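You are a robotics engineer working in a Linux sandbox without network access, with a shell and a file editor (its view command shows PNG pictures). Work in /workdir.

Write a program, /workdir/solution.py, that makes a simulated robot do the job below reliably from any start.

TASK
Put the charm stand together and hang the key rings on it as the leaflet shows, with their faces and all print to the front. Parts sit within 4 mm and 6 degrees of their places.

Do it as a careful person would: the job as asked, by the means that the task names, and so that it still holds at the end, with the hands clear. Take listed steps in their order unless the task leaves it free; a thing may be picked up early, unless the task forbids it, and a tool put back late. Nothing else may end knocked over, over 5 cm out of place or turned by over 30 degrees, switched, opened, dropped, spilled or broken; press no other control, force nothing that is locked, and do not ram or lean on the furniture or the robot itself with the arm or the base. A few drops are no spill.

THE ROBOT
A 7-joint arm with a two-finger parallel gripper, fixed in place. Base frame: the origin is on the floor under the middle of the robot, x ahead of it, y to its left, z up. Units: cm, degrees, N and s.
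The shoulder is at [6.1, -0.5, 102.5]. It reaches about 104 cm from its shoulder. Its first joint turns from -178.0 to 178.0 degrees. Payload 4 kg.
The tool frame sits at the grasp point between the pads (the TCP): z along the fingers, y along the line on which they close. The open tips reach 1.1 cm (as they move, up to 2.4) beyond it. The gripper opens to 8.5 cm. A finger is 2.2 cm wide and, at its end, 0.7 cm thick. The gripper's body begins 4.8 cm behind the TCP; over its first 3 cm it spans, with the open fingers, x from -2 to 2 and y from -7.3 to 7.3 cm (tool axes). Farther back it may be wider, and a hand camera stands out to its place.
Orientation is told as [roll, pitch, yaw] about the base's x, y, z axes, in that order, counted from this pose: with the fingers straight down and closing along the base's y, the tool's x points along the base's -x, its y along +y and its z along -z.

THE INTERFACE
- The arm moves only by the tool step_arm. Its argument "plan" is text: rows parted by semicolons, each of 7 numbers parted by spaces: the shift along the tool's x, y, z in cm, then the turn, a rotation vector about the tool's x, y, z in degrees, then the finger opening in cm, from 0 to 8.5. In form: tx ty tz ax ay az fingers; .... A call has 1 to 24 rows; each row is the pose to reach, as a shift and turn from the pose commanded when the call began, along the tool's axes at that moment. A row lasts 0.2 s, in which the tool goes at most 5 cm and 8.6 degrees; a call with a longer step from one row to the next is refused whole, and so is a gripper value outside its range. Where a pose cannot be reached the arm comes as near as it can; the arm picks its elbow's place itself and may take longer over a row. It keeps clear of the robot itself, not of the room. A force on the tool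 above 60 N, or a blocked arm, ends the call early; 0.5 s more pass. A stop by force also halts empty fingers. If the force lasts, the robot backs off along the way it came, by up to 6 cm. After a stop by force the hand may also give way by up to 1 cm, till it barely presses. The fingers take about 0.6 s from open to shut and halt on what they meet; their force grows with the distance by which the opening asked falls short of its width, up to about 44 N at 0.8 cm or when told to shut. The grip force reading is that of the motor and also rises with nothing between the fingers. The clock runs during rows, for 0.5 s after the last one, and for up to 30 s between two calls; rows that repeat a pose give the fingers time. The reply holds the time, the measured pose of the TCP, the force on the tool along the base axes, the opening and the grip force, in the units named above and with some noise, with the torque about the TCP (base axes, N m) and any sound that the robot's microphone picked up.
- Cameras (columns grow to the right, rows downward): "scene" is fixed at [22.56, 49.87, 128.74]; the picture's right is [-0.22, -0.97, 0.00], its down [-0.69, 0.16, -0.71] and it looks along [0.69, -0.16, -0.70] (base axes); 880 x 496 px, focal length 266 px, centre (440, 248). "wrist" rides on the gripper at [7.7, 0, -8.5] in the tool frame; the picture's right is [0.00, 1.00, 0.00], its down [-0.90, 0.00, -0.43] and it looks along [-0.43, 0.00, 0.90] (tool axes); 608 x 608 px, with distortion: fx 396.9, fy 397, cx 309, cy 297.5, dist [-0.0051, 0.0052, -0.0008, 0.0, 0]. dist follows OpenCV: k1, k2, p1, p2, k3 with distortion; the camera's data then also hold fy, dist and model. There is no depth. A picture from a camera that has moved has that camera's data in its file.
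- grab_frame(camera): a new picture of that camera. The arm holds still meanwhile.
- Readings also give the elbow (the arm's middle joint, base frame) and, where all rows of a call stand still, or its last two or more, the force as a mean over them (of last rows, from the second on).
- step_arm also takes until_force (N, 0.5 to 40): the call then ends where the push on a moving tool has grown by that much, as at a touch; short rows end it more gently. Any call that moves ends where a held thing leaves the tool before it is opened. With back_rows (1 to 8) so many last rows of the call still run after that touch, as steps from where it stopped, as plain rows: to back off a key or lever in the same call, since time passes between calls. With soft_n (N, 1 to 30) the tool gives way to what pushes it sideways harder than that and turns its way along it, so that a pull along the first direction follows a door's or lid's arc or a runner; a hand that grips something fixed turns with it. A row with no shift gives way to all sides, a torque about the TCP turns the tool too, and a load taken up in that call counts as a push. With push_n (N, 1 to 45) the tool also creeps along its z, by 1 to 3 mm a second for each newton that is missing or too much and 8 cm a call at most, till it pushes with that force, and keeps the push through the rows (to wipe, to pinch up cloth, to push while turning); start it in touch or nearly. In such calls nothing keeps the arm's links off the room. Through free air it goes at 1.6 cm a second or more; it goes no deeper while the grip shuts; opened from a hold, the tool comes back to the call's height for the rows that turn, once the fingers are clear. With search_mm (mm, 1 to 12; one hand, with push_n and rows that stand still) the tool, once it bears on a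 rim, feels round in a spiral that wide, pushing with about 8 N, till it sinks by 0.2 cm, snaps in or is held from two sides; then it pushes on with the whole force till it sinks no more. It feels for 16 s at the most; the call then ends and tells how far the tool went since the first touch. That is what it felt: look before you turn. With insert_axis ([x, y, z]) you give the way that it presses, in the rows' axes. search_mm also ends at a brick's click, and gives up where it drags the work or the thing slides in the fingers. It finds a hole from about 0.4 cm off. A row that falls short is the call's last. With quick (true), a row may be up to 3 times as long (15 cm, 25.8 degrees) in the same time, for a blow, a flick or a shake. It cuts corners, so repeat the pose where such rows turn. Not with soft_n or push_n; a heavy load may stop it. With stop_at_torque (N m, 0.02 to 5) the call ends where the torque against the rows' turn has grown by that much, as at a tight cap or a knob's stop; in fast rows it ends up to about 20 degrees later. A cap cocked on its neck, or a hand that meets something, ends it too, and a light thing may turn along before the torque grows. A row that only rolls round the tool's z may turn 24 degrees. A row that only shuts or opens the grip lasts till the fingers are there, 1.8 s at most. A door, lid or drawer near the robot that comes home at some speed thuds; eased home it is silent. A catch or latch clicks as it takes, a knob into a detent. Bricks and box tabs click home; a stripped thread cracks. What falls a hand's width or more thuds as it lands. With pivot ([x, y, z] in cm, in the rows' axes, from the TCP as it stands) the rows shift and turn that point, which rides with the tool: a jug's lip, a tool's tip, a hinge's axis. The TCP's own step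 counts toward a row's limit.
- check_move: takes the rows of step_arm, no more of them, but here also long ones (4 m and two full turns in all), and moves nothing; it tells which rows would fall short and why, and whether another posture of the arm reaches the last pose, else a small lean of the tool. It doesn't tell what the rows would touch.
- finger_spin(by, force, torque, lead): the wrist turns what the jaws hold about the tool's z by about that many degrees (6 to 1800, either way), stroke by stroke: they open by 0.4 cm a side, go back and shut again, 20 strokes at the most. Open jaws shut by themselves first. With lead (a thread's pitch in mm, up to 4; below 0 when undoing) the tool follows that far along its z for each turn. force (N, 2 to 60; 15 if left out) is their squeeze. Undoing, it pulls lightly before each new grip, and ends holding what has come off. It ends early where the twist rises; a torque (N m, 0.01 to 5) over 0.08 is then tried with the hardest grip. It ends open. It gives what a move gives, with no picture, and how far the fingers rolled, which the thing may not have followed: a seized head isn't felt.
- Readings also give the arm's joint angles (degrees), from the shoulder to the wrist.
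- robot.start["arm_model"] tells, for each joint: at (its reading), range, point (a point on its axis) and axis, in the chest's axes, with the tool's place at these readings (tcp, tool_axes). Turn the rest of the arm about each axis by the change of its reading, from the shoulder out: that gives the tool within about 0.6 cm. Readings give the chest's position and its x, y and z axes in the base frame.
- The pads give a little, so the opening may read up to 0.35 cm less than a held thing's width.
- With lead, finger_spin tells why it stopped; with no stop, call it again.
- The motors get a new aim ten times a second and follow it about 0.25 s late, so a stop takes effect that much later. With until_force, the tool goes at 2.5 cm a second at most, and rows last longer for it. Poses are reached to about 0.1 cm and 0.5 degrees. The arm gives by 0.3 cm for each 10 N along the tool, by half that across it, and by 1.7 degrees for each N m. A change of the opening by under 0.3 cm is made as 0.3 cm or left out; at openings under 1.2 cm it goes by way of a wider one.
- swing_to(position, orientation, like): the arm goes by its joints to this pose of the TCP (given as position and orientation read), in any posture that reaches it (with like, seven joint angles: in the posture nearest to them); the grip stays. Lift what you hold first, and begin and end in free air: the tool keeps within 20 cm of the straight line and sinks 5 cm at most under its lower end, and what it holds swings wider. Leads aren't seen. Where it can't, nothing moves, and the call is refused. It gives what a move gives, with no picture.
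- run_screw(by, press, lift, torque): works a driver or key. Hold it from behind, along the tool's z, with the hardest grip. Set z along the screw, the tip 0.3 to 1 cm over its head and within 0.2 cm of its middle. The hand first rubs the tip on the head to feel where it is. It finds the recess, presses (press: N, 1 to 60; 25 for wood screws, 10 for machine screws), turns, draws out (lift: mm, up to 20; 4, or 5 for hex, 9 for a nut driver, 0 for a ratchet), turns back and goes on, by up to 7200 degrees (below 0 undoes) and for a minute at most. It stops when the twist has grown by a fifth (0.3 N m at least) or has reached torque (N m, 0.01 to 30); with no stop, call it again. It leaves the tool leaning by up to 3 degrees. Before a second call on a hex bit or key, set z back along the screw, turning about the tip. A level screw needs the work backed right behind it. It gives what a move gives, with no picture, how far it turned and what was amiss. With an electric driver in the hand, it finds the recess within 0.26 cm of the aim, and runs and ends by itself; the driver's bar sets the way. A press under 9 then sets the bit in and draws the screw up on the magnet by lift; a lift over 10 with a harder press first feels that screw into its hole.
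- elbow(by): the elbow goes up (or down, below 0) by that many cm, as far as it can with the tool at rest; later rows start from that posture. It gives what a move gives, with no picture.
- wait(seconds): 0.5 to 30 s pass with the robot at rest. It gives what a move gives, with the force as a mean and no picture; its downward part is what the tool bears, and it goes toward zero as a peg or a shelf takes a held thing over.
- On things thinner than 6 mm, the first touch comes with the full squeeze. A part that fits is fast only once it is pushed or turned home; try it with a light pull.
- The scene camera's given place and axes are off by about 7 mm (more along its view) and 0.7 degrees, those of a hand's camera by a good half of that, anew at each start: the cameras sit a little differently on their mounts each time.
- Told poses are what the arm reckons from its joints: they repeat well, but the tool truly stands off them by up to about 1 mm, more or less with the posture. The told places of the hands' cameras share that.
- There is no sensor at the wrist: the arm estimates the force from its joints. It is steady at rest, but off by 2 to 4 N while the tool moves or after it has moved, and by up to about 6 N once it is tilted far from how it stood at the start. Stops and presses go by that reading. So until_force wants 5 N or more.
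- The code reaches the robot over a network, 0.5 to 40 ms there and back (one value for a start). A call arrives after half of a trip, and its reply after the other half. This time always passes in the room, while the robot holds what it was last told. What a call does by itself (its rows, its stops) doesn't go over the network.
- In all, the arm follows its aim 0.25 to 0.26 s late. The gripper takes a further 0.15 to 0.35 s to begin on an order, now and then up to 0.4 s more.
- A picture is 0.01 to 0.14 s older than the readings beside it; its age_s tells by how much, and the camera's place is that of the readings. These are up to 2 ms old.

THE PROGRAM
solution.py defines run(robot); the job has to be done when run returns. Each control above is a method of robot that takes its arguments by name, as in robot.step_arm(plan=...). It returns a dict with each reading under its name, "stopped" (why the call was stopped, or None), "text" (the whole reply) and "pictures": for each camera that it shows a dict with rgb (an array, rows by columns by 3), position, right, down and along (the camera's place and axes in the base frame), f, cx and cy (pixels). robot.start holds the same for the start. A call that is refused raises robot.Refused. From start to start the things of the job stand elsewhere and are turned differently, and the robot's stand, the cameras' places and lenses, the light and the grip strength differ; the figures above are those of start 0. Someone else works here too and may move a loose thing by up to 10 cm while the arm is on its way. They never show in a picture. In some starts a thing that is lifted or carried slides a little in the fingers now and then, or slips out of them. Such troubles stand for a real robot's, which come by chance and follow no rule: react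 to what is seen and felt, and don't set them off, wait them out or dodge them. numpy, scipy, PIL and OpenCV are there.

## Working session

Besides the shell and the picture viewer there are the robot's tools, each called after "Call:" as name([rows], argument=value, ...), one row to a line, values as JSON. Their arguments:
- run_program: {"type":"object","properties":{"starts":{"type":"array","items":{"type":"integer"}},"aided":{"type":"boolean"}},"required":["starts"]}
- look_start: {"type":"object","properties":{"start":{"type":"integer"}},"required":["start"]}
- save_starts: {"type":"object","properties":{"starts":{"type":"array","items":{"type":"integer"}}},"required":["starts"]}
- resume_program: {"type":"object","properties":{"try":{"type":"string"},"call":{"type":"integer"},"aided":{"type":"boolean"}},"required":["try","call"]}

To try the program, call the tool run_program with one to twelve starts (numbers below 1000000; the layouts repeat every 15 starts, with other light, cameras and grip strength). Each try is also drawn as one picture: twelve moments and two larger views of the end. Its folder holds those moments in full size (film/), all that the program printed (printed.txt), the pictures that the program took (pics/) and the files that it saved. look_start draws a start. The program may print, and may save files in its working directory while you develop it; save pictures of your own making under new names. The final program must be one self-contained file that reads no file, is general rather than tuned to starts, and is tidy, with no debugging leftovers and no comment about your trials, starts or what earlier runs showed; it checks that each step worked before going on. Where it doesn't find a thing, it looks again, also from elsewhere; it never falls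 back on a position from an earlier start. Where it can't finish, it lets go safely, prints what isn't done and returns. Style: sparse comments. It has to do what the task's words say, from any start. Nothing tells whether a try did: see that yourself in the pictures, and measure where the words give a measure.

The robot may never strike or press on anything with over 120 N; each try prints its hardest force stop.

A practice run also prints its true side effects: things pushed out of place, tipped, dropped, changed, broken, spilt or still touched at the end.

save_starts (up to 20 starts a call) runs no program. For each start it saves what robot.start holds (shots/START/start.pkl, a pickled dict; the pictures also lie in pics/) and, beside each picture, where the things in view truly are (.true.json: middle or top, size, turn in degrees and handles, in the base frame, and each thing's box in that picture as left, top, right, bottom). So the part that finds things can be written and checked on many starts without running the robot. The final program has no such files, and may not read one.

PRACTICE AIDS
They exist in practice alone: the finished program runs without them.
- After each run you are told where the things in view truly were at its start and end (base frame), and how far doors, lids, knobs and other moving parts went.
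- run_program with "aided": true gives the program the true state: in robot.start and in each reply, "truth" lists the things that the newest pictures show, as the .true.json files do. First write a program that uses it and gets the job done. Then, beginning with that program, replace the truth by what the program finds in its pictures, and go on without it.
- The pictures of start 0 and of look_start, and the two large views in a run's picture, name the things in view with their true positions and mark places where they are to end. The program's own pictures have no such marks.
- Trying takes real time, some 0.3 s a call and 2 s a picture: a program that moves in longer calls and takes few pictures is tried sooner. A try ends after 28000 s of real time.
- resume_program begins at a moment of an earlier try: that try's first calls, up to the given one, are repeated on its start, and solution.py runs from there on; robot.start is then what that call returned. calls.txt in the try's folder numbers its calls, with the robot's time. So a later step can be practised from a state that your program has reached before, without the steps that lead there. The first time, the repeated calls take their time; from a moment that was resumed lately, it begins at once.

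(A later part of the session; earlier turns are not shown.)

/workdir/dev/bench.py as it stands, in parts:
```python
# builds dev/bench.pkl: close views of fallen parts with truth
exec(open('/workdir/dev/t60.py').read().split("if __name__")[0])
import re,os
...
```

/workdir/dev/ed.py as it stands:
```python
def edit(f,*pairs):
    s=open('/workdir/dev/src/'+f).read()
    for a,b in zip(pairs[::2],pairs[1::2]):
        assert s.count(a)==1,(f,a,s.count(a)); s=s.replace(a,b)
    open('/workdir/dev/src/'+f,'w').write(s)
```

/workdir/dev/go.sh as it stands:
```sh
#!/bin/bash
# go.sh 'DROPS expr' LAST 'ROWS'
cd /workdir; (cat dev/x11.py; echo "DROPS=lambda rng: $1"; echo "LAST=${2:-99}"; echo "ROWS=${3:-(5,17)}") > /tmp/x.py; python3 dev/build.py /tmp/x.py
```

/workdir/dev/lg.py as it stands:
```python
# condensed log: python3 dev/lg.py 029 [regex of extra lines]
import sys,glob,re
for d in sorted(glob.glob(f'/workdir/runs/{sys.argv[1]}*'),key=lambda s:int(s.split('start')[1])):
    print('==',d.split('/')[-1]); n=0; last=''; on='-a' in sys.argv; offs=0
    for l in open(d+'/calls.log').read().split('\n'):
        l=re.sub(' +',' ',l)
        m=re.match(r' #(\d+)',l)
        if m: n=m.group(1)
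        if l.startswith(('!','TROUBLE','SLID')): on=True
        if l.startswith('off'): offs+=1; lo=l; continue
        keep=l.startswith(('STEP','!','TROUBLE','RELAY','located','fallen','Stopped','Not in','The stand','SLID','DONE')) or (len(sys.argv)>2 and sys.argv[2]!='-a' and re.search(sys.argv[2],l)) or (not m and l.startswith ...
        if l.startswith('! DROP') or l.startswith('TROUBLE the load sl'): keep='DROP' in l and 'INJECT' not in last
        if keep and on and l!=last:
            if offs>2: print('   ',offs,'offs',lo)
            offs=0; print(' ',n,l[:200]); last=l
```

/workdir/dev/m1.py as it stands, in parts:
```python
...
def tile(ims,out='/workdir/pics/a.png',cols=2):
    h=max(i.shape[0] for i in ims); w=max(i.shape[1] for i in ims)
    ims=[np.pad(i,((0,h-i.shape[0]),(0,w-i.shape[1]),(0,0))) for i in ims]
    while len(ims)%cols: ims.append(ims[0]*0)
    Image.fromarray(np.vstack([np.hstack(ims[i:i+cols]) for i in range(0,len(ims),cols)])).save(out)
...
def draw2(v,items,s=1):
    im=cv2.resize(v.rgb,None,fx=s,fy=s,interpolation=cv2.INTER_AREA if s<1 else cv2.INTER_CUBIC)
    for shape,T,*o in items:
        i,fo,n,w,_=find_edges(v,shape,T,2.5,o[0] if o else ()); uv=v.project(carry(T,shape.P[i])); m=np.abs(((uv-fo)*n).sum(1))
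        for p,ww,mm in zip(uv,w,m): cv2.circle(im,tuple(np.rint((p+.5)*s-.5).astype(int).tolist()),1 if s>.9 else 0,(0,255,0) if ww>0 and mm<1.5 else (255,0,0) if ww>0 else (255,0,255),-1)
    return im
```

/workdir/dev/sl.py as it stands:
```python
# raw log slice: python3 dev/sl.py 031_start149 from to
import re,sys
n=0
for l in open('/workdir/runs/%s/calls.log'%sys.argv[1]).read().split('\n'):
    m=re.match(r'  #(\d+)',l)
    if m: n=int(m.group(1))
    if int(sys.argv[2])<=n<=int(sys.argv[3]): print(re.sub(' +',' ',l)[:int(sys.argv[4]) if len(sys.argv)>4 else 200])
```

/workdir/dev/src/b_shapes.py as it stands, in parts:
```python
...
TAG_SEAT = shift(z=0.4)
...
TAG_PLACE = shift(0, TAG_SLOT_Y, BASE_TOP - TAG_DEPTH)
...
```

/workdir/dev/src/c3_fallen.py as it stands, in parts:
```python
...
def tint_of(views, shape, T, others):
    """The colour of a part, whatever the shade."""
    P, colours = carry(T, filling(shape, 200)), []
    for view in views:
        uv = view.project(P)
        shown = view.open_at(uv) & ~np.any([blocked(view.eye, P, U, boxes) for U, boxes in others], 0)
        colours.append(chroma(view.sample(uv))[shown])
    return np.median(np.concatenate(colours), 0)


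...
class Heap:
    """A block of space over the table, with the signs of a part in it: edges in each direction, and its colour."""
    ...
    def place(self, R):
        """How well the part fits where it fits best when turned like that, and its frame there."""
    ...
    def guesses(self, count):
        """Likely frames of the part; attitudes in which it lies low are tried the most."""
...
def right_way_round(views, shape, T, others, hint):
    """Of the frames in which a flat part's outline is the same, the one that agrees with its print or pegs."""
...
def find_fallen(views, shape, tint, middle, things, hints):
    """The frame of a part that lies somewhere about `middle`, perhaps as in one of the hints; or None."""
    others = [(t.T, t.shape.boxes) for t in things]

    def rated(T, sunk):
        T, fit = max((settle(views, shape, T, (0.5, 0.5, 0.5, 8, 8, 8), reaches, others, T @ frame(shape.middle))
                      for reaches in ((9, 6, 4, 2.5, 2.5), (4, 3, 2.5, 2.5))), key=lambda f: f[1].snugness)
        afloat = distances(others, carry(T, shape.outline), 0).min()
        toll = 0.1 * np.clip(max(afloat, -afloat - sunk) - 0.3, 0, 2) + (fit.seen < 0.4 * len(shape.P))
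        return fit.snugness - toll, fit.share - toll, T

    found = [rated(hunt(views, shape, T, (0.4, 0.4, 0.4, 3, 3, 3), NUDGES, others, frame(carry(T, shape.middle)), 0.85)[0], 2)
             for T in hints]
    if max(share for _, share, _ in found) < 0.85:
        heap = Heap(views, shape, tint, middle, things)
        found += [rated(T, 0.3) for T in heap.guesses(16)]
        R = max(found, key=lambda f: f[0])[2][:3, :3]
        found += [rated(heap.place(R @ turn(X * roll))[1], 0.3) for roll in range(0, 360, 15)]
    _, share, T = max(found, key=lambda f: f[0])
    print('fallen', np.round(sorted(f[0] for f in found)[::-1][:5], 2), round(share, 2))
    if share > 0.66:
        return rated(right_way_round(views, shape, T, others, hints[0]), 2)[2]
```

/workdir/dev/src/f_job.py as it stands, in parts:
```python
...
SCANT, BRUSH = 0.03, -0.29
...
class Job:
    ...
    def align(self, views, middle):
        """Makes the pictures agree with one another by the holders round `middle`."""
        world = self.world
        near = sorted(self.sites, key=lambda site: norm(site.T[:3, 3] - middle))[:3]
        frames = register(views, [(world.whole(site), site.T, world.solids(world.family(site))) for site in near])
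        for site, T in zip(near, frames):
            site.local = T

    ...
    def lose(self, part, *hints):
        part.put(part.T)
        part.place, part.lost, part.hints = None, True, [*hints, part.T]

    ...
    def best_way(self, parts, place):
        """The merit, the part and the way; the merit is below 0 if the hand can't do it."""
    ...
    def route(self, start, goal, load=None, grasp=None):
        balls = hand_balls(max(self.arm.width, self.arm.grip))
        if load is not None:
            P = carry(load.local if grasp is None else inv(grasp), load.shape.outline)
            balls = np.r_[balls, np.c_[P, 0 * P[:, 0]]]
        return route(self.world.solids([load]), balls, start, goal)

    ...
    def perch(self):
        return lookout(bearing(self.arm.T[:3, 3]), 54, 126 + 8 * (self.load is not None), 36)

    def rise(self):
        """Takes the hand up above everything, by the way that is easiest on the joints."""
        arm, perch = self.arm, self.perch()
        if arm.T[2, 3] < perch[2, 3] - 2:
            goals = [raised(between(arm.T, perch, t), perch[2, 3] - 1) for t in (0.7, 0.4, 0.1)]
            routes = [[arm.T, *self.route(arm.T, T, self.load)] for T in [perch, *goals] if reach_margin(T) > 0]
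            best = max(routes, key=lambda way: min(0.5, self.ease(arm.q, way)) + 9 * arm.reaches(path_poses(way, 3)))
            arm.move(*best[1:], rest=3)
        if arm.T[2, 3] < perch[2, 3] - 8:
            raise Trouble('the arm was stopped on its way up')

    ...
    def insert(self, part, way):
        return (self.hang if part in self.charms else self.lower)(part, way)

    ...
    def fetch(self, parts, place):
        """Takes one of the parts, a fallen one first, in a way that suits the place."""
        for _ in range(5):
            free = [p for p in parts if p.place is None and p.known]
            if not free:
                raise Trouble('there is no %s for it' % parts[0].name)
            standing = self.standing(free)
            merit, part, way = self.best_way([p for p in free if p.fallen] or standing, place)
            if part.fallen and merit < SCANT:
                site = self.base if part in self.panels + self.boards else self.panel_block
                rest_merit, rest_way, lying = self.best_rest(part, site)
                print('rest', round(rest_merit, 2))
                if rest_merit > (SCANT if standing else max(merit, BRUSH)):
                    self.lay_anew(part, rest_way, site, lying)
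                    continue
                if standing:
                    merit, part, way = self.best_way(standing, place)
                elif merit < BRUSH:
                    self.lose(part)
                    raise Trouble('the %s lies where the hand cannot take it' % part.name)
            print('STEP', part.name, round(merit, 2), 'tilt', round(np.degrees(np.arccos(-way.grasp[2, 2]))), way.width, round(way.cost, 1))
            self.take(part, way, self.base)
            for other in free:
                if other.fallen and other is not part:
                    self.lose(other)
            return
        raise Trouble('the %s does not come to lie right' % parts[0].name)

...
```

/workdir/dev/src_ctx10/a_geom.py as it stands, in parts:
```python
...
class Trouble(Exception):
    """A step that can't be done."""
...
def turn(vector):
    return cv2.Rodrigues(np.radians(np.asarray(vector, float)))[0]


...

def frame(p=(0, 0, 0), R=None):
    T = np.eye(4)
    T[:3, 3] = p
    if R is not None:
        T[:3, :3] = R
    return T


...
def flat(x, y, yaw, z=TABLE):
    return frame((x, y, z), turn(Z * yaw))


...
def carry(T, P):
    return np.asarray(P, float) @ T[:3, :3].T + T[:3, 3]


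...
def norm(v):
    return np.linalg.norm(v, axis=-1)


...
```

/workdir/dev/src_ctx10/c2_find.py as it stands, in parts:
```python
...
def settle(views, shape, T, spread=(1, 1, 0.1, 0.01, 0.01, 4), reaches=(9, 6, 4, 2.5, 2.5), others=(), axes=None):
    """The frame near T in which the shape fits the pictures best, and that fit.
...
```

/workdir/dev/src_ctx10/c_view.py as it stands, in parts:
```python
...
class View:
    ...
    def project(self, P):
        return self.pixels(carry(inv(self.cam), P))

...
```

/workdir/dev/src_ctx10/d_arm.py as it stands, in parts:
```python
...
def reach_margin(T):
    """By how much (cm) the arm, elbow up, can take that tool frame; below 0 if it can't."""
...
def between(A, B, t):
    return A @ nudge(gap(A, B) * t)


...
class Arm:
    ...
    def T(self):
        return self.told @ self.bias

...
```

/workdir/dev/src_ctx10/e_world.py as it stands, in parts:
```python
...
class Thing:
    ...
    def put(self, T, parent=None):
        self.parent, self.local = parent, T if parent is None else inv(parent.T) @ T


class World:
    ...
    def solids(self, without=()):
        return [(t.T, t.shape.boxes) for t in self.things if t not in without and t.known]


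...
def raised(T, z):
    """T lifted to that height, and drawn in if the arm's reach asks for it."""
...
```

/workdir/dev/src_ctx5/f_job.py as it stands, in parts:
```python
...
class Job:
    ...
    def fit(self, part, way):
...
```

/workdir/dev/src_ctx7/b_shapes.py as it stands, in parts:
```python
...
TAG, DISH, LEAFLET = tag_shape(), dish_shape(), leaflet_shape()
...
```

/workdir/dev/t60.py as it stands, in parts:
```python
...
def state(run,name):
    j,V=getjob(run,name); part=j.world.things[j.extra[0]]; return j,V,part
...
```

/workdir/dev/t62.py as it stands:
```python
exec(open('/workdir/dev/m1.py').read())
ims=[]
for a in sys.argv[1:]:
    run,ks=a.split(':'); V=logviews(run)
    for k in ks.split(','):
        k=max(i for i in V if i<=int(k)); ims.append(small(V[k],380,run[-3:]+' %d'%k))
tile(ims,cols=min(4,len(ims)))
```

```bash
cd /workdir; for s in 154 155 156 157; do python3 dev/lg.py 034_start$s "INJECT|located|RELAY|STEP|TROUBLE|^!|Stopped|^rest" | grep -v ' fallen \|side panel\|STEP rail\|STEP header\|posture' | cut -c1-120 | head -60; done
```

```text
== 034_start154
    5 offs off free [-0.02 0.02 0.01 -0.15 -0.27 0.01]
  137 ! INJECT pink dish
  147 located pink dish [67.1 6.7 75.1] axes up [0.01 0. 1. ]
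  147 STEP pink dish 1.18 tilt 25 5.2 0.3
  165 STEP green dish 1.34 tilt 35 5.2 0.1
  174 TROUBLE the green dish was not gripped
  182 located green dish [ 70.4 -14.3 75.1] axes up [-0.01 -0. 1. ]
  182 STEP green dish 1.32 tilt 35 5.2 0.1
  193 ! INJECT green dish
  203 located green dish [ 69.8 -14. 75.2] axes up [-0. -0. 1.]
  203 STEP green dish 1.34 tilt 35 5.2 0.1
  221 STEP price tag 1.5 tilt 56 5.0 0
  229 ! INJECT price tag
  246 located price tag [75.3 -1.9 77.1] axes up [-0.96 0.09 -0.25]
  246 rest -inf
  246 TROUBLE the price tag lies where the hand cannot take it
  262 located price tag [75.5 -2.1 77. ] axes up [-0.23 0.01 0.97]
  262 STEP price tag 1.5 tilt 56 5.0 0
  287 STEP orange key ring 0.35 tilt 45 3.77 0.6
  298 ! INJECT orange key ring
  381 TROUBLE the orange key ring is not found
  381 STEP orange key ring 0.23 tilt 28 3.77 0.6
  399 STEP green key ring 1.5 tilt 56 3.77 0.0
  417 TROUBLE there is no orange key ring for it
  417 STEP green key ring 1.5 tilt 56 3.77 0.0
  435 STEP blue key ring 1.5 tilt 56 4.03 0.0
  443 TROUBLE the blue key ring was not gripped
  443 STEP blue key ring 1.5 tilt 56 4.03 0.0
  451 TROUBLE the blue key ring was not gripped
  451 STEP blue key ring 1.5 tilt 56 4.03 0.0
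  469 STEP yellow key ring 1.5 tilt 56 4.03 0.0
  480 ! INJECT yellow key ring
  499 located yellow key ring [50.2 14.2 77.2] axes up [ 0.99 -0.01 -0.12]
  499 rest -inf
  499 STEP yellow key ring -1.16 tilt 45 4.03 0.6
  507 TROUBLE the yellow key ring was not gripped
  507 rest -inf
  507 STEP yellow key ring -1.16 tilt 45 4.03 0.6
  515 TROUBLE the yellow key ring was not gripped
  515 rest -inf
  515 STEP yellow key ring -1.17 tilt 28 4.03 0.6
  523 TROUBLE the yellow key ring was not gripped
  523 rest -inf
  523 STEP yellow key ring -1.13 tilt 28 4.03 0.6
  531 TROUBLE the yellow key ring was not gripped
  531 rest -inf
  531 STEP yellow key ring -1.33 tilt 24 4.03 0.5
  539 TROUBLE the yellow key ring was not gripped
  539 rest -inf
  539 STEP yellow key ring -1.62 tilt 24 4.03 0.5
  547 TROUBLE the yellow key ring was not gripped
  547 STEP blue key ring -2.54 tilt 50 4.03 0.3
  555 TROUBLE the blue key ring was not gripped
  555 STEP blue key ring -3.34 tilt 50 4.03 0.3
  563 TROUBLE the blue key ring was not gripped
  563 STEP blue key ring -3.75 tilt 45 4.03 0.6
  571 TROUBLE the blue key ring was not gripped
  571 STEP blue key ring -3.08 tilt 45 4.03 0.6
  579 TROUBLE the blue key ring was not gripped
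== 034_start155
  84 SLID
  127 STEP pink dish 1.34 tilt 35 5.2 0.1
  135 ! INJECT pink dish
  152 located pink dish [64.8 10.6 75. ] axes up [0.01 0. 1. ]
  152 STEP pink dish 1.34 tilt 35 5.2 0.1
  170 STEP green dish 1.34 tilt 35 5.2 0.1
  178 ! INJECT green dish
  188 located green dish [74.1 -4.9 75.1] axes up [ 0. -0. 1.]
  188 STEP green dish 1.34 tilt 35 5.2 0.1
  206 STEP price tag 1.5 tilt 56 5.0 0
  217 ! INJECT price tag
  227 located price tag [70.6 15.8 76.9] axes up [-0.22 -0. 0.98]
  227 STEP price tag 1.5 tilt 56 5.0 0
  252 STEP orange key ring 0.23 tilt 28 3.77 0.6
  260 ! INJECT orange key ring
  270 located orange key ring [40.1 31.8 75.9] axes up [-0. -1. -0.01]
  270 rest -0.19
  270 STEP orange key ring 0.23 tilt 28 3.77 0.6
  304 located orange key ring [40.1 31.8 75.9] axes up [-0.01 -1. -0.02]
  304 STEP green key ring 0.72 tilt 45 3.77 0.6
  329 STEP orange key ring 1.06 tilt 75 3.82 0.4
  345 ! INJECT orange key ring
  387 TROUBLE the arm was stopped on its way up
  490 located orange key ring [40.2 32.1 75.7] axes up [ 0.01 -1. -0. ]
  490 STEP orange key ring 1.06 tilt 75 3.82 0.4
  520 STEP green key ring 0.21 tilt 28 3.77 0.6
  581 STEP blue key ring 1.5 tilt 56 4.03 0.0
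  599 STEP yellow key ring 1.08 tilt 50 4.03 0.3
  607 ! INJECT yellow key ring
  617 located yellow key ring [50.8 24.7 77.2] axes up [-0. -0. 1.]
  617 STEP yellow key ring 1.08 tilt 50 4.03 0.3
  635 STEP blue key ring 0.76 tilt 45 4.03 0.6
  653 STEP yellow key ring 0.76 tilt 45 4.03 0.6
  713 The stand is built and the key rings are hung.
  713 DONE
== 034_start156
    5 offs off free [ 0.08 0.04 0.11 0.27 -0.23 0.11]
  148 ! INJECT pink dish
  158 located pink dish [74.5 -2.3 75. ] axes up [ 0.01 -0.01 1. ]
  158 STEP pink dish 1.34 tilt 35 5.2 0.1
  176 STEP green dish 1.34 tilt 35 5.2 0.1
  184 ! INJECT green dish
  194 located green dish [68.8 -4.4 75. ] axes up [-0. -0.01 1. ]
  194 STEP green dish 1.34 tilt 35 5.2 0.1
  212 STEP price tag 1.5 tilt 56 5.0 0
  227 ! INJECT price tag
  237 located price tag [71.7 8.1 76.8] axes up [0.01 0.62 0.78]
  237 STEP price tag 1.24 tilt 22 5.0 0.2
  264 STEP orange key ring 0.23 tilt 28 3.77 0.6
  272 ! INJECT orange key ring
  282 located orange key ring [46.5 26.6 75.8] axes up [ 0. -1. -0.01]
  282 STEP orange key ring 0.56 tilt 65 3.82 0.5
  308 SLID
  313 STEP green key ring 0.72 tilt 45 3.77 0.6
  338 STEP orange key ring 0.26 tilt 28 3.77 0.8
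  346 ! INJECT orange key ring
  356 located orange key ring [49.5 21.1 75.8] axes up [ 0.01 -1. -0.01]
  356 STEP orange key ring 1.03 tilt 75 3.82 0.4
  369 SLID
  376 STEP green key ring 0.21 tilt 28 3.77 0.6
  438 STEP blue key ring 1.5 tilt 56 4.03 0.0
  456 STEP yellow key ring 1.13 tilt 56 4.03 0.0
  464 ! INJECT yellow key ring
  474 located yellow key ring [55.4 17.2 77.1] axes up [0. 0.01 1. ]
  474 STEP yellow key ring 1.08 tilt 50 4.03 0.3
  492 STEP blue key ring 1.08 tilt 50 4.03 0.3
  503 SLID
  510 STEP yellow key ring 1.08 tilt 50 4.03 0.3
  523 SLID
  570 The stand is built and the key rings are hung.
  570 DONE
== 034_start157
    5 offs off free [ 0.08 0.06 0.25 0.13 -0.38 0.14]
  138 ! INJECT pink dish
  148 located pink dish [64.4 -4. 78.9] axes up [0.33 0.94 0.11]
  148 STEP pink dish 0.89 tilt 45 5.2 0.7
  160 TROUBLE the pink dish is not where it was
  170 located pink dish [52.5 8.2 79.7] axes up [-0.3 0.77 -0.56]
  170 STEP pink dish 0.49 tilt 65 5.2 1.4
  181 TROUBLE the pink dish is not where it was
  198 located pink dish [43.7 12.7 77.4] axes up [-0.84 0.54 0.04]
  198 STEP pink dish 0.53 tilt 65 5.2 1.3
  209 TROUBLE the pink dish is not where it was
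  281 located pink dish [83.7 -3.5 75.1] axes up [0. 0. 1.]
  281 STEP pink dish 1.32 tilt 35 5.2 0.1
  299 STEP green dish 1.34 tilt 35 5.2 0.1
  307 ! INJECT green dish
  317 located green dish [64.8 -3. 75. ] axes up [-0.01 -0. 1. ]
  317 STEP green dish 1.34 tilt 35 5.2 0.1
  335 STEP price tag 1.5 tilt 56 5.0 0
  350 ! INJECT price tag
  360 located price tag [74.9 3.7 76.5] axes up [-0.02 -0. 1. ]
  360 STEP price tag 1.5 tilt 56 5.0 0
  387 STEP orange key ring 0.23 tilt 28 3.77 0.6
  398 ! INJECT orange key ring
  480 TROUBLE the orange key ring is not found
  480 STEP orange key ring 0.23 tilt 28 3.77 0.6
  498 STEP green key ring 1.5 tilt 56 3.77 0.0
  516 TROUBLE there is no orange key ring for it
  516 STEP green key ring 0.52 tilt 45 3.77 0.6
  534 STEP blue key ring 1.5 tilt 56 4.03 0.0
  552 STEP yellow key ring 1.5 tilt 56 4.03 0.0
  560 ! INJECT yellow key ring
  570 located yellow key ring [56. 18.9 77.2] axes up [-0. -0.23 0.97]
  570 STEP yellow key ring 1.5 tilt 56 4.03 0.0
  588 STEP blue key ring 1.08 tilt 50 4.03 0.3
  606 STEP yellow key ring 0.96 tilt 50 4.03 0.3
  672 Not in place: orange key ring
  672 DONE
```

```bash
cd /workdir; python3 dev/sl.py 034_start157 398 480 120 | grep -v '^ #' | grep -v flip; python3 dev/sl.py 034_start155 345 490 120 | grep -v '^ #' | grep -v flip; python3 dev/sl.py 034_start154 298 381 120 | grep -v '^ #' | grep -v flip;  python3 dev/t62.py 034_start157:403,406,409,412 034_start155:351,354,357,360 034_start154:303,306,309,312
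```

```text
! INJECT orange key ring
TROUBLE the load slipped out of the fingers
! DROP orange key ring [44.5 24.8 82.4]
 reg [ 0.03 -0.09 0.06 0.06 0.34 -0. 0.03 -0. -0.01 0.06 -0.04 -0.07 -0.16 -0.03 -0.39] 0.79
fallen [0.31 0.29 0.28 0.28 0.28] 0.41
ease -5.99 [1. 1. 1. 1. 1.]
 reg [ 0. -0.02 0.08 0.04 0.22 0.08 0.01 -0. -0. 0.01 -0.03 -0.03 0.06 -0.08 -0.16] 0.8
fallen [0.34 0.33 0.32 0.31 0.3 ] 0.48
 reg [ 0.03 -0.11 0.01 0.01 0.21 -0.07 -0.01 0.06 0.03 -0.06 0. -0.01 -0.12 -0. -0.01] 0.87
fallen [0.28 0.28 0.28 0.26 0.26] 0.39
ease -3.46 [1. 1. 1. 1. 1.]
 reg [0. 0. 0. 0. 0. 0. 0. 0. 0. 0. 0. 0. 0. 0. 0.] 0.0
fallen [0.33 0.31 0.31 0.31 0.31] 0.48
 reg [ 0.07 0. 0.04 0.11 0.13 0.1 0.03 -0.04 -0.02 0.06 0.03 -0.06 0.11 0.13 -0.04] 0.81
fallen [0.35 0.34 0.33 0.33 0.32] 0.53
TROUBLE the orange key ring is not found
STEP orange key ring 0.23 tilt 28 3.77 0.6
! INJECT orange key ring
TROUBLE the load slipped out of the fingers
! DROP orange key ring [37.9 29.8 79.4]
ease -0.3 [1. 1. 0.85 0.85 0.78]
ease -0.3 [1. 1. 1. 1. 1.]
ease -0.3 [1. 1. 0.85 0.85 0.81]
ease -0.3 [1. 1. 1. 1. 1.]
ease -0.3 [1. 1. 1. 1. 1.]
ease -0.3 [1. 1. 1. 1. 1.]
TROUBLE the arm was stopped on its way up
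ease -0.3 [1. 1. 0.85 0.85 0.78]
ease -0.3 [1. 1. 1. 1. 1.]
ease -0.3 [1. 1. 0.85 0.85 0.81]
ease -0.3 [1. 1. 1. 1. 1.]
ease -0.3 [1. 1. 1. 1. 1.]
ease -0.3 [1. 1. 1. 1. 1.]
TROUBLE the arm was stopped on its way up
ease -0.3 [1. 1. 0.85 0.85 0.78]
ease -0.3 [1. 1. 1. 1. 1.]
ease -0.3 [1. 1. 0.85 0.85 0.81]
ease -0.3 [1. 1. 1. 1. 1.]
ease -0.3 [1. 1. 1. 1. 1.]
ease -0.3 [1. 1. 1. 1. 1.]
TROUBLE the arm was stopped on its way up
ease -0.3 [1. 1. 0.85 0.85 0.78]
ease -0.3 [1. 1. 1. 1. 1.]
ease -0.3 [1. 1. 0.85 0.85 0.81]
 reg [-0.01 -0.17 -0.03 0.17 -0.05 0.08 0.14 -0.02 0. 0.32 0.25] 0.81
fallen [0.69 0.11] 0.93
located orange key ring [40.2 32.1 75.7] axes up [ 0.01 -1. -0. ]
SAVED L5 at call 491
STEP orange key ring 1.06 tilt 75 3.82 0.4
ease -0.05 [0.85 0.85 0.5 ]
! INJECT orange key ring
TROUBLE the load slipped out of the fingers
! DROP orange key ring [51.4 21.8 83. ]
 reg [ 0. 0.07 -0.14 0.03 -0.15 0.08 0.05 -0.02 -0.01 0.01 -0.01 -0.09 -0.02 0.01 -0.14] 0.76
fallen [0.42 0.41 0.35 0.35 0.34] 0.58
 reg [ 0.06 0.04 -0.05 0. -0.07 0.01 -0.02 0.03 -0.05 0.02 0.04 0.07 0.05 0. -0.02] 0.75
fallen [0.46 0.44 0.44 0.42 0.4 ] 0.65
 reg [-0.05 0.07 -0.05 0.07 -0.1 0.05 0.03 0.04 0.05 0.04 0.01 0.08 0.04 -0. -0.02] 0.79
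fallen [0.26 0.25 0.24 0.24 0.23] 0.36
 reg [ 0.04 0.01 -0.1 -0.05 -0.06 -0.06 -0.03 0.06 -0.01 -0.08 -0. -0.04 -0.01 0.01 0.18] 0.82
fallen [0.36 0.34 0.33 0.31 0.29] 0.52
ease 0.04 [1. 1. 1. 1. 0.85]
 reg [ 0.02 0.06 -0.08 -0.06 -0.08 0.01 0. -0.01 0.03 0. 0. 0. -0.02 -0.02 -0.01] 0.72
fallen [0.32 0.3 0.3 0.3 0.3 ] 0.44
 reg [ 0.04 -0.01 0.03 -0.03 -0.14 -0.15 -0.04 0.03 0.11 -0.13 -0.21 -1.1 0. 0. 0. ] 0.91
fallen [0.42 0.4 0.39 0.36 0.35] 0.51
TROUBLE the orange key ring is not found
STEP orange key ring 0.23 tilt 28 3.77 0.6
```

View /workdir/pics/a.png

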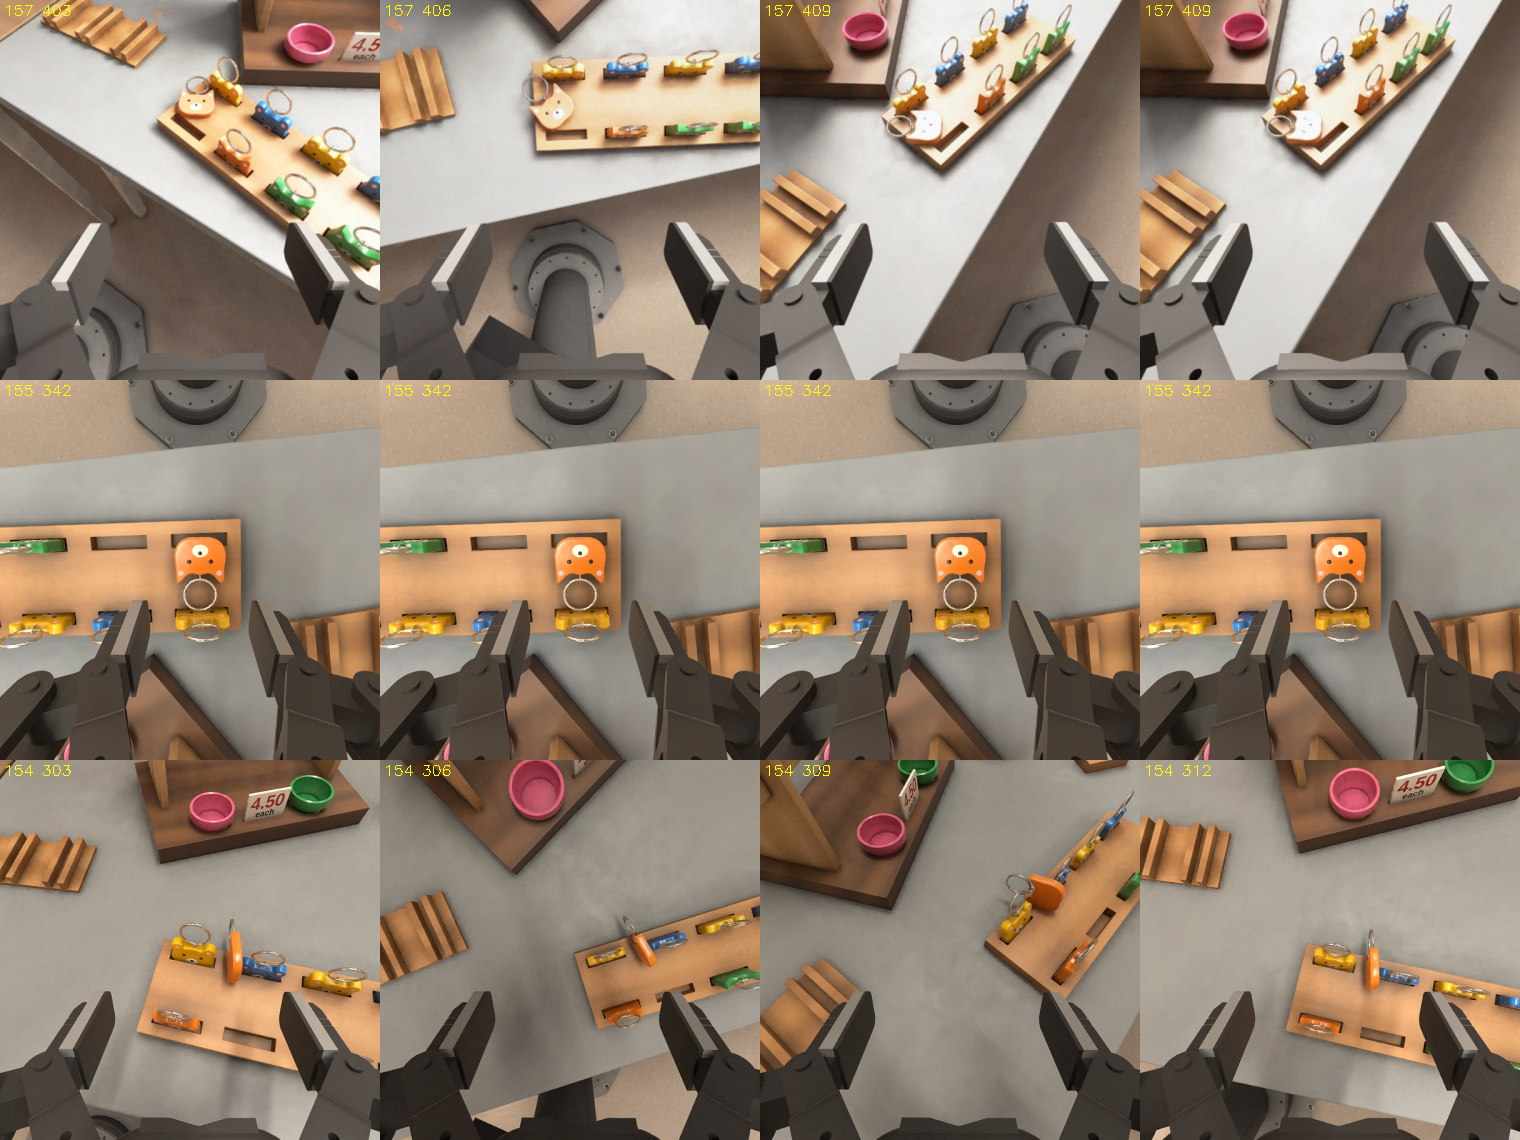

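```bash
cd /workdir; python3 dev/sl.py 034_start155 329 372 200 | cut -c1-200; grep -n -A3 '^#35[0-2] ' runs/034_start155/calls.log | cut -c1-400 | head -20
```

```text
 #329 step_ t=605 p=[59.24, 30.66, 89.98] w=4.14 F=[1, 0, 1] q= 
look base [ 0.06 -0.02 0.01 0.1 0.01 -0.01] 0.77 1069
seen green key ring [ 0.01 -0.4 -0. -0.02 -1.15 -0.17] 0.92 301
STEP orange key ring 1.06 tilt 75 3.82 0.4
ease -0.3 [ 1. 0.22 0.11 -0.11 -0.14]
 #336 step_ t=609 p=[51.81, 26.43, 114.71] w=4.14 F=[0, 0, 0] q=[96, 30, 104, 95, -53, 65, 43] 
 #337 swing t=613 p=[51.7, 26.28, 114.63] w=4.14 F=[-1, -2, 0] q=[71, 4, 46, 95, -8, 45, 7] 
 #340 step_ t=618 p=[42.96, 31.42, 89.66] w=5.07 F=[2, -1, 0] q=[75, 53, 60, 77, -29, 83, -131] 
 #341 step_ t=620 p=[41.21, 32.38, 84.76] w=5.07 F=[0, 0, 0] q= 
look orange key ring [ 0.16 0.02 -0.09 -0.01 -0.06 0. ] 0.85 327
 #343 step_ until_force=12 t=624 p=[39.54, 31.25, 78.01] w=5.07 F=[2, -2, 2] q= 
 #344 step_ t=626 p=[39.51, 31.23, 78.03] w=3.89 F=[2, -3, 1] q= 
held [-0.03 0.02 -0.03 0.06 0.16 0.01] 3.89
 #345 step_ t=629 p=[39.49, 31.22, 81.57] w=4.96 F=[2, -3, -1] q=[72, 57, 58, 86, -43, 79, -147] 
! INJECT orange key ring
 #346 step_ t=630 p=[39.49, 31.22, 81.57] w=0.00 F=[2, -3, 0] q= 
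TROUBLE the load slipped out of the fingers
! DROP orange key ring [37.9 29.8 79.4]
 #347 step_ until_force=15 t=635 p=[40.57, 32.03, 91.36] w=0.00 F=[0, -1, -1] q=[72, 51, 62, 76, -38, 91, -151] 
ease -0.3 [1. 1. 0.85 0.85 0.78]
 #352 step_ t=637 p=[41.46, 32.65, 102.99] w=8.47 F=[2, -1, 0] q=[67, 52, 84, 68, -58, 117, -175] out of reach, approached as far as the arm can: row 7 (row 7: joint 6, 7 at its end (1 is at the shoul
ease -0.3 [1. 1. 1. 1. 1.]
 #358 step_ t=638 p=[41.44, 32.54, 103.21] w=8.47 F=[2, 0, 0] q= out of reach, approached as far as the arm can: row 1 (row 1: joint 6, 7 at its end (1 is at the shoulder); short by 1.0 cm and 1.0 deg
ease -0.3 [1. 1. 0.85 0.85 0.81]
 #364 step_ t=640 p=[41.35, 32.44, 103.4] w=8.47 F=[3, -1, 0] q= out of reach, approached as far as the arm can: row 1 (row 1: joint 6, 7 at its end (1 is at the shoulder); short by 1.0 cm and 1.0 deg
ease -0.3 [1. 1. 1. 1. 1.]
 #370 step_ t=641 p=[41.31, 32.33, 103.65] w=8.47 F=[3, -1, 0] q= out of reach, approached as far as the arm can: row 1 (row 1: joint 6, 7 at its end (1 is at the shoulder); short by 1.0 cm and 1.0 de
ease -0.3 [1. 1. 1. 1. 1.]
```

```bash
cd /workdir; cat > /tmp/e.py <<'EOF'
import sys; sys.path.insert(0,'/workdir/dev')
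from ed import edit
edit('f_job.py',
'''            goals = [raised(between(arm.T, perch, t), perch[2, 3] - 1) for t in (0.7, 0.4, 0.1)]
            routes = [[arm.T, *self.route(arm.T, T, self.load)] for T in [perch, *goals] if reach_margin(T) > 0]
''','''            untwisted = frame(perch[:3, 3], turn_between(arm.T[:3, 2], perch[:3, 2]) @ arm.T[:3, :3])
            goals = [raised(between(arm.T, perch, t), perch[2, 3] - 1) for t in (0.7, 0.4, 0.1)] + [untwisted]
            routes = [[arm.T, *self.route(arm.T, T, self.load)] for T in [perch, *goals] if reach_margin(T) > 0]
''',
'''                if standing:
                    merit, part, way = self.best_way(standing, place)
                elif merit < BRUSH:
                    self.lose(part)
                    raise Trouble('the %s lies where the hand cannot take it' % part.name)
''','''                if standing:
                    merit, part, way = self.best_way(standing, place)
            if merit < (BRUSH if part.fallen else 3 * BRUSH):
                if part.fallen:
                    self.lose(part)
                raise Trouble('the %s is where the hand cannot take it' % part.name)
''')
edit('a_geom.py','''def frame(p=''','''def turn_between(a, b):
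    axis = np.cross(a, b)
    return turn(axis / (norm(axis) + 1e-9) * np.degrees(np.arctan2(norm(axis), a @ b)))


def frame(p=''')
edit('c3_fallen.py',
'''        return fit.snugness - toll, fit.share - toll, T
''','''        toll += shape is DISH and not norm(tint_of(views, shape, T, others) - tint) < 0.6 * norm(tint)
        return fit.snugness - toll, fit.share - toll, T
''',
'''    return np.median(np.concatenate(colours), 0)''','''    return np.median(np.concatenate([*colours, [0 * Z]]), 0)''',
'''shape is DISH and not norm(tint_of(views, shape, T, others) - tint) < 0.6''','''shape is DISH and norm(tint_of(views, shape, T, others) - tint) > 0.6''')
EOF
python3 /tmp/e.py; grep -n SAVED runs/034_start15[457]/calls.log | tr '\n' ' ' | sed 's/runs\/034_start//g; s/\/calls.log:[0-9]*:SAVED//g; s/at call//g'; sed -n 43,59p dev/m1.py; cat dev/bench.py
```

```text
154 L0  148 154 L1  183 154 L2  204 154 L3  247 154 L4  263 154 L5  500 154 end  722 155 L0  153 155 L1  189 155 L2  228 155 L3  271 155 L4  305 155 L5  491 155 L6  618 155 end  713 157 L0  149 157 L1  171 157 L2  199 157 L3  282 157 L4  318 157 L5  361 157 L6  571 157 end  672 def getlog(run): return pickle.load(open(glob.glob(f'/workdir/runs/{run}*/log.pkl')[0],'rb'))
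def logviews(run,mount=None,lens=None):
    L=getlog(run); out={}; last=L[0][2]
    for i,(n,k,r) in enumerate(L):
        if n=='grab_frame' and k['camera']=='wrist':
            v=View(r['pictures']['wrist'],tool_frame(last),last['width'],mount); v.truth=r.get('truth'); out[i]=v
            if lens is not None: v.tool=v.cam@inv(lens); v.remount(mount)
        elif 'position' in r: last=r
    return out
class Dummy:
    def __init__(s,run): s.start=getlog(run)[0][2]
def getjob(run,name):
    j=Job(Dummy(run)); d={}; src=open('/workdir/dev/devtail.py').read(); exec(src[src.index('def restore'):],globals())
    restore(j,pickle.load(open(glob.glob(f'/workdir/runs/{run}*/{name}.pkl')[0],'rb')))
    return j,logviews(run,j.arm.mount,j.arm.lens)
RUNS={0:'005_start0',1:'005_start1/.',14:'007_start14',**{i:f'006_start{i}' for i in range(2,14)}}
RUNS[1]='005_start1'
# builds dev/bench.pkl: close views of fallen parts with truth
exec(open('/workdir/dev/t60.py').read().split("if __name__")[0])
import re,os
out=[]
for d in sorted(glob.glob('/workdir/runs/0[23]?_*/L*.pkl')):
    run,name=d.split('/')[-2],d.split('/')[-1][:-4]
    if run<'029': continue
    j,V,part=state(run,name); log=open(f'/workdir/runs/{run}/calls.log').read()
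    n=int(re.search('SAVED %s at call (\d+)'%name,log).group(1)); ks=[i for i in V if i<=n+1][-3:]
    word={RAIL:'rail',HEADER:'header',DISH:'clay',TAG:'price',PANEL:'panel'}.get(part.shape,'key ring')
    m=carry(part.T,part.shape.middle); tr=[t for k in ks for t in V[k].truth if word in t['name']]
    t=min(tr,key=lambda t:norm(t['centre']-m)) if tr else None
    if t is None or norm(t['centre']-m)>3: print('skip',run,name); continue
    if any(o['run']==run and norm(np.subtract(o['t']['centre'],t['centre']))<.3 and abs(o['t']['tilt']-t['tilt'])<3 for o in out): continue
    if t['centre'][2]>90: continue
    # tint: from the grip view before
    tints=[]
    for k in [0]:
        W=pickle.load(open('/workdir/dev/world%d.pkl'%(int(run.split('start')[1])%15),'rb')); j0=Job(Dummy(run)); i=j.world.things.index(part)
        for th,l in zip(j0.world.things,W): th.local=l
        p0=j0.world.things[i]; tints.append(tint_of([V[q] for q in sorted(V)[:5]],part.shape,p0.T,j0.world.solids([p0])))
    out.append(dict(run=run,name=name,ks=ks,t=t,tint=np.median(tints,0),home=p0.T))
    print(run,name,part.name,t['centre'],t['tilt'])
pickle.dump(out,open('/workdir/dev/bench.pkl','wb'))
```

```bash
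cd /workdir; cat > dev/t84.py <<'EOF'
# small-part locator cases
exec(open('/workdir/dev/t79.py').read().split("def one")[0])
CASES=[('034_start157','L5',398,'orange',0),('034_start157','L5',398,'orange',1),('034_start154','L4',298,'orange',0),('034_start154','L4',298,'orange',1),('034_start154','L3',229,'tag',0),('034_start154','L3',229,'tag',1),('034_start157','L0',138,'pink',0),('034_start157','L0',138,'pink',1)]
def case(c):
    run,name,k0,what,n=c; j,V,p=state(run,name); ks=[i for i in sorted(V) if i>k0][3*n:3*n+3]; vs=[V[k] for k in ks]
    if what=='orange':
        p.parent,p.local,p.place=j.base,TAG_PLACE,TAG_PLACE; part=j.charms[0]; home=part.T; word='orange'
    else: part=p; home=j.tag_block.T@TAG_SEAT if what=='tag' else flat(83.5,-1.2,0); word={'tag':'price','pink':'pink'}[what]
    j.lose(part,home); tr=[t for v in vs for t in v.truth if word in t['name']]
    t=max(tr,key=lambda t:t['tilt']) if tr else None
    return j,vs,part,home,t
def one(c):
    j,vs,part,home,t=case(c); t0=time.time()
    things=[th for th in j.world.things if th.known]
    mid=np.r_[t['centre'][:2],75]+(2,-3,0) if c[3]!='pink' else np.r_[66,0,75.]
    j.align(vs,mid); T=find_fallen(vs,part.shape,part.tint,mid,things,[home])
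    return c,t and (t['centre'],t['tilt']),None if T is None else (carry(T,part.shape.middle).round(1).tolist(),round(np.degrees(np.arccos(T[2,2])))),last[:],round(time.time()-t0)
if __name__=='__main__':
    for r in Pool(2).map(one,CASES,1): _p(*r)
EOF
export OMP_NUM_THREADS=1; python3 dev/t84.py
```

```text
multiprocessing.pool.RemoteTraceback: 
"""
Traceback (most recent call last):
  File "/workdir/dev/t84.py", line 16, in one
    j.align(vs,mid); T=find_fallen(vs,part.shape,part.tint,mid,things,[home])
                       ~~~~~~~~~~~^^^^^^^^^^^^^^^^^^^^^^^^^^^^^^^^^^^^^^^^^^^
  File "/workdir/dev/src/c3_fallen.py", line 202, in find_fallen
    heap = Heap(views, shape, tint, middle, things)
  File "/workdir/dev/src/c3_fallen.py", line 85, in __init__
    like = np.minimum(likeness(view, tint, self.radius), 1 - 0.7 * covered(view, things))
                      ~~~~~~~~^^^^^^^^^^^^^^^^^^^^^^^^^
  File "/workdir/dev/src/c3_fallen.py", line 32, in likeness
    like = np.exp(-(norm(chroma(view.smooth) - tint) / (0.06 + 0.25 * norm(tint))) ** 2).astype(np.float32)
                         ~~~~~~~~~~~~~~~~~~~~^~~~~~
TypeError: unsupported operand type(s) for -: 'float' and 'NoneType'
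"""

The above exception was the direct cause of the following exception:

Traceback (most recent call last):
  File "/workdir/dev/t84.py", line 19, in <module>
    for r in Pool(2).map(one,CASES,1): _p(*r)
             ~~~~~~~~~~~^^^^^^^^^^^^^
TypeError: unsupported operand type(s) for -: 'float' and 'NoneType'
```

```bash
cd /workdir; python3 - <<'EOF'
s=open('dev/t84.py').read()
s=s.replace("    j.lose(part,home); tr=","    part.put(home); part.tint=tint_of([V[q] for q in sorted(V)[:5]],part.shape,home,j.world.solids([part]+[p for p in j.parts if p.parent is j.base]))\n    j.lose(part,home); tr=")
open('dev/t84.py','w').write(s)
EOF
export OMP_NUM_THREADS=1; python3 dev/t84.py 2>&1 | tail -12
```

```text
('034_start157', 'L5', 398, 'orange', 0) ([45.4, 29.0, 75.9], 90) None [array([0.41, 0.36, 0.34, 0.34, 0.33]), np.float64(0.54)] 15
('034_start157', 'L5', 398, 'orange', 1) ([45.4, 29.0, 75.9], 90) None [array([0.34, 0.33, 0.33, 0.31, 0.31]), np.float64(0.51)] 16
('034_start154', 'L4', 298, 'orange', 0) ([50.2, 14.3, 77.3], 95) ([39.7, 3.4, 77.4], 115) [array([0.6 , 0.58, 0.51, 0.5 , 0.43]), np.float64(0.68)] 12
('034_start154', 'L4', 298, 'orange', 1) ([50.2, 14.3, 77.3], 95) ([42.6, 11.9, 77.2], 0) [array([0.53, 0.44, 0.42, 0.42, 0.4 ]), np.float64(0.72)] 13
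('034_start154', 'L3', 229, 'tag', 0) ([75.5, -2.1, 77.0], 13) ([75.5, -2.2, 77.0], 13) [array([0.77, 0.77, 0.76, 0.76, 0.64]), np.float64(0.96)] 12
('034_start154', 'L3', 229, 'tag', 1) ([75.5, -2.1, 77.0], 13) ([75.5, -2.1, 77.0], 13) [array([0.79, 0.79, 0.78, 0.78, 0.72]), np.float64(0.97)] 12
('034_start157', 'L0', 138, 'pink', 0) ([83.8, -3.5, 75.1], 0) None [array([ 0.26, -0.17, -0.22, -0.26, -0.28]), np.float64(0.38)] 7
('034_start157', 'L0', 138, 'pink', 1) ([83.8, -3.5, 75.1], 0) None [array([ 0.44,  0.44, -0.03, -0.04, -0.23]), np.float64(0.53)] 8
```

```bash
cd /workdir; sed -i "s/part=j.charms\[0\]/part=j.charms[0 if '157' in run else 1]/" dev/t84.py; cat > dev/t85.py <<'EOF'
exec(open('/workdir/dev/t84.py').read().split("def one(c)")[0])
def one(c):
    j,vs,part,home,t=case(c); things=[th for th in j.world.things if th.known]; mid=np.r_[t['centre'][:2],75]+(2,-3,0); j.align(vs,mid)
    shape=part.shape; others=[(t.T,t.shape.boxes) for t in things]; H=Heap(vs,shape,part.tint,mid,things)
    G=H.guesses(60); sc=[H.place(T[:3,:3])[0] for T in G]
    d=[norm(carry(T,shape.middle)-t['centre']) for T in G]
    out=[]
    for i,T in enumerate(G):
        if d[i]<2.5:
            U,f=max((settle(vs,shape,T,(.5,.5,.5,8,8,8),r,others,T@frame(shape.middle)) for r in ((9,6,4,2.5,2.5),(4,3,2.5,2.5))),key=lambda f:f[1].snugness)
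            out.append((i,round(sc[i]),round(d[i],1),round(f.snugness,2),round(f.share,2),U[2,:3].round(1).tolist(),U))
    out.sort(key=lambda o:-o[3])
    ims=[]
    if out:
        for v in vs:
            u=v.project(np.array(t['centre'])).astype(int)*2; im=draw2(v,[(shape,out[0][-1],others)],2); ims.append(cv2.copyMakeBorder(im,150,150,150,150,0)[u[1]+30:u[1]+270,u[0]+30:u[0]+270])
    return c,np.round(sc[:60:8]),[o[:-1] for o in out[:4]],ims
if __name__=='__main__':
    ims=[]
    for r in Pool(2).map(one,CASES[:4],1): _p(*r[:3]); ims+=r[3]
    tile(ims,cols=6)
EOF
export OMP_NUM_THREADS=1; python3 dev/t85.py 2>&1 | tail -12 | sed 's/np.float64//g'
```

```text
('034_start157', 'L5', 398, 'orange', 0) [55. 52. 52. 52. 52. 51. 51. 51.] []
('034_start157', 'L5', 398, 'orange', 1) [66. 63. 61. 60. 60. 59. 58. 58.] []
('034_start154', 'L4', 298, 'orange', 0) [55. 54. 54. 53. 53. 52. 52. 52.] [(0, 55, (0.2), (0.42), (0.6), [1.0, 0.0, -0.3]), (11, 54, (0.4), (0.34), (0.5), [1.0, 0.1, 0.2]), (1, 55, (1.2), (0.33), (0.47), [-0.3, 0.1, -1.0])]
('034_start154', 'L4', 298, 'orange', 1) [62. 59. 59. 58. 57. 56. 55. 55.] [(35, 56, (1.5), (0.48), (0.62), [-0.3, 0.2, -0.9]), (2, 61, (1.0), (0.46), (0.63), [-0.2, 0.2, -1.0]), (48, 55, (0.3), (0.44), (0.65), [1.0, 0.0, -0.2]), (22, 58, (1.0), (0.43), (0.61), [0.1, 0.2, -1.0])]
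```

View /workdir/pics/a.png

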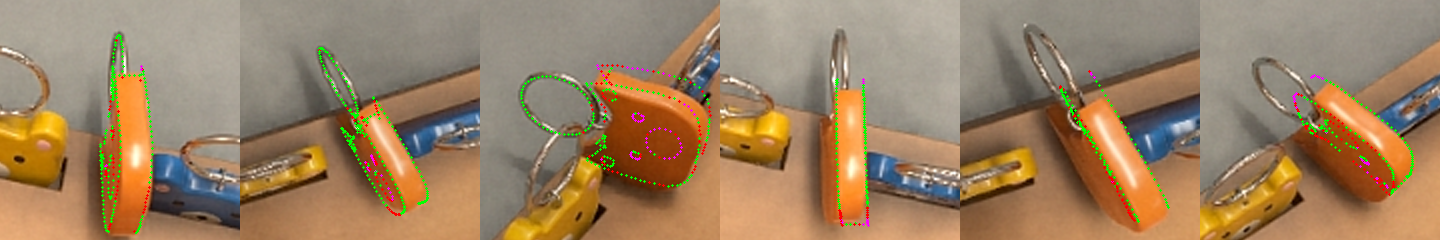

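```bash
cd /workdir; cat > /tmp/e.py <<'EOF'
import sys; sys.path.insert(0,'/workdir/dev')
from ed import edit
edit('c3_fallen.py',
'''    if share > 0.66:
        return rated(right_way_round(views, shape, T, others, hints[0]), 2)[2]''',
'''    _, turned_share, T = rated(right_way_round(views, shape, T, others, hints[0]), 0.3)
    return T if max(share, turned_share) > 0.7 else None''')
EOF
python3 /tmp/e.py; dev/go.sh '(int(rng.integers(2)),)' 2 '(2,14)'
```

```text
(no output)
```

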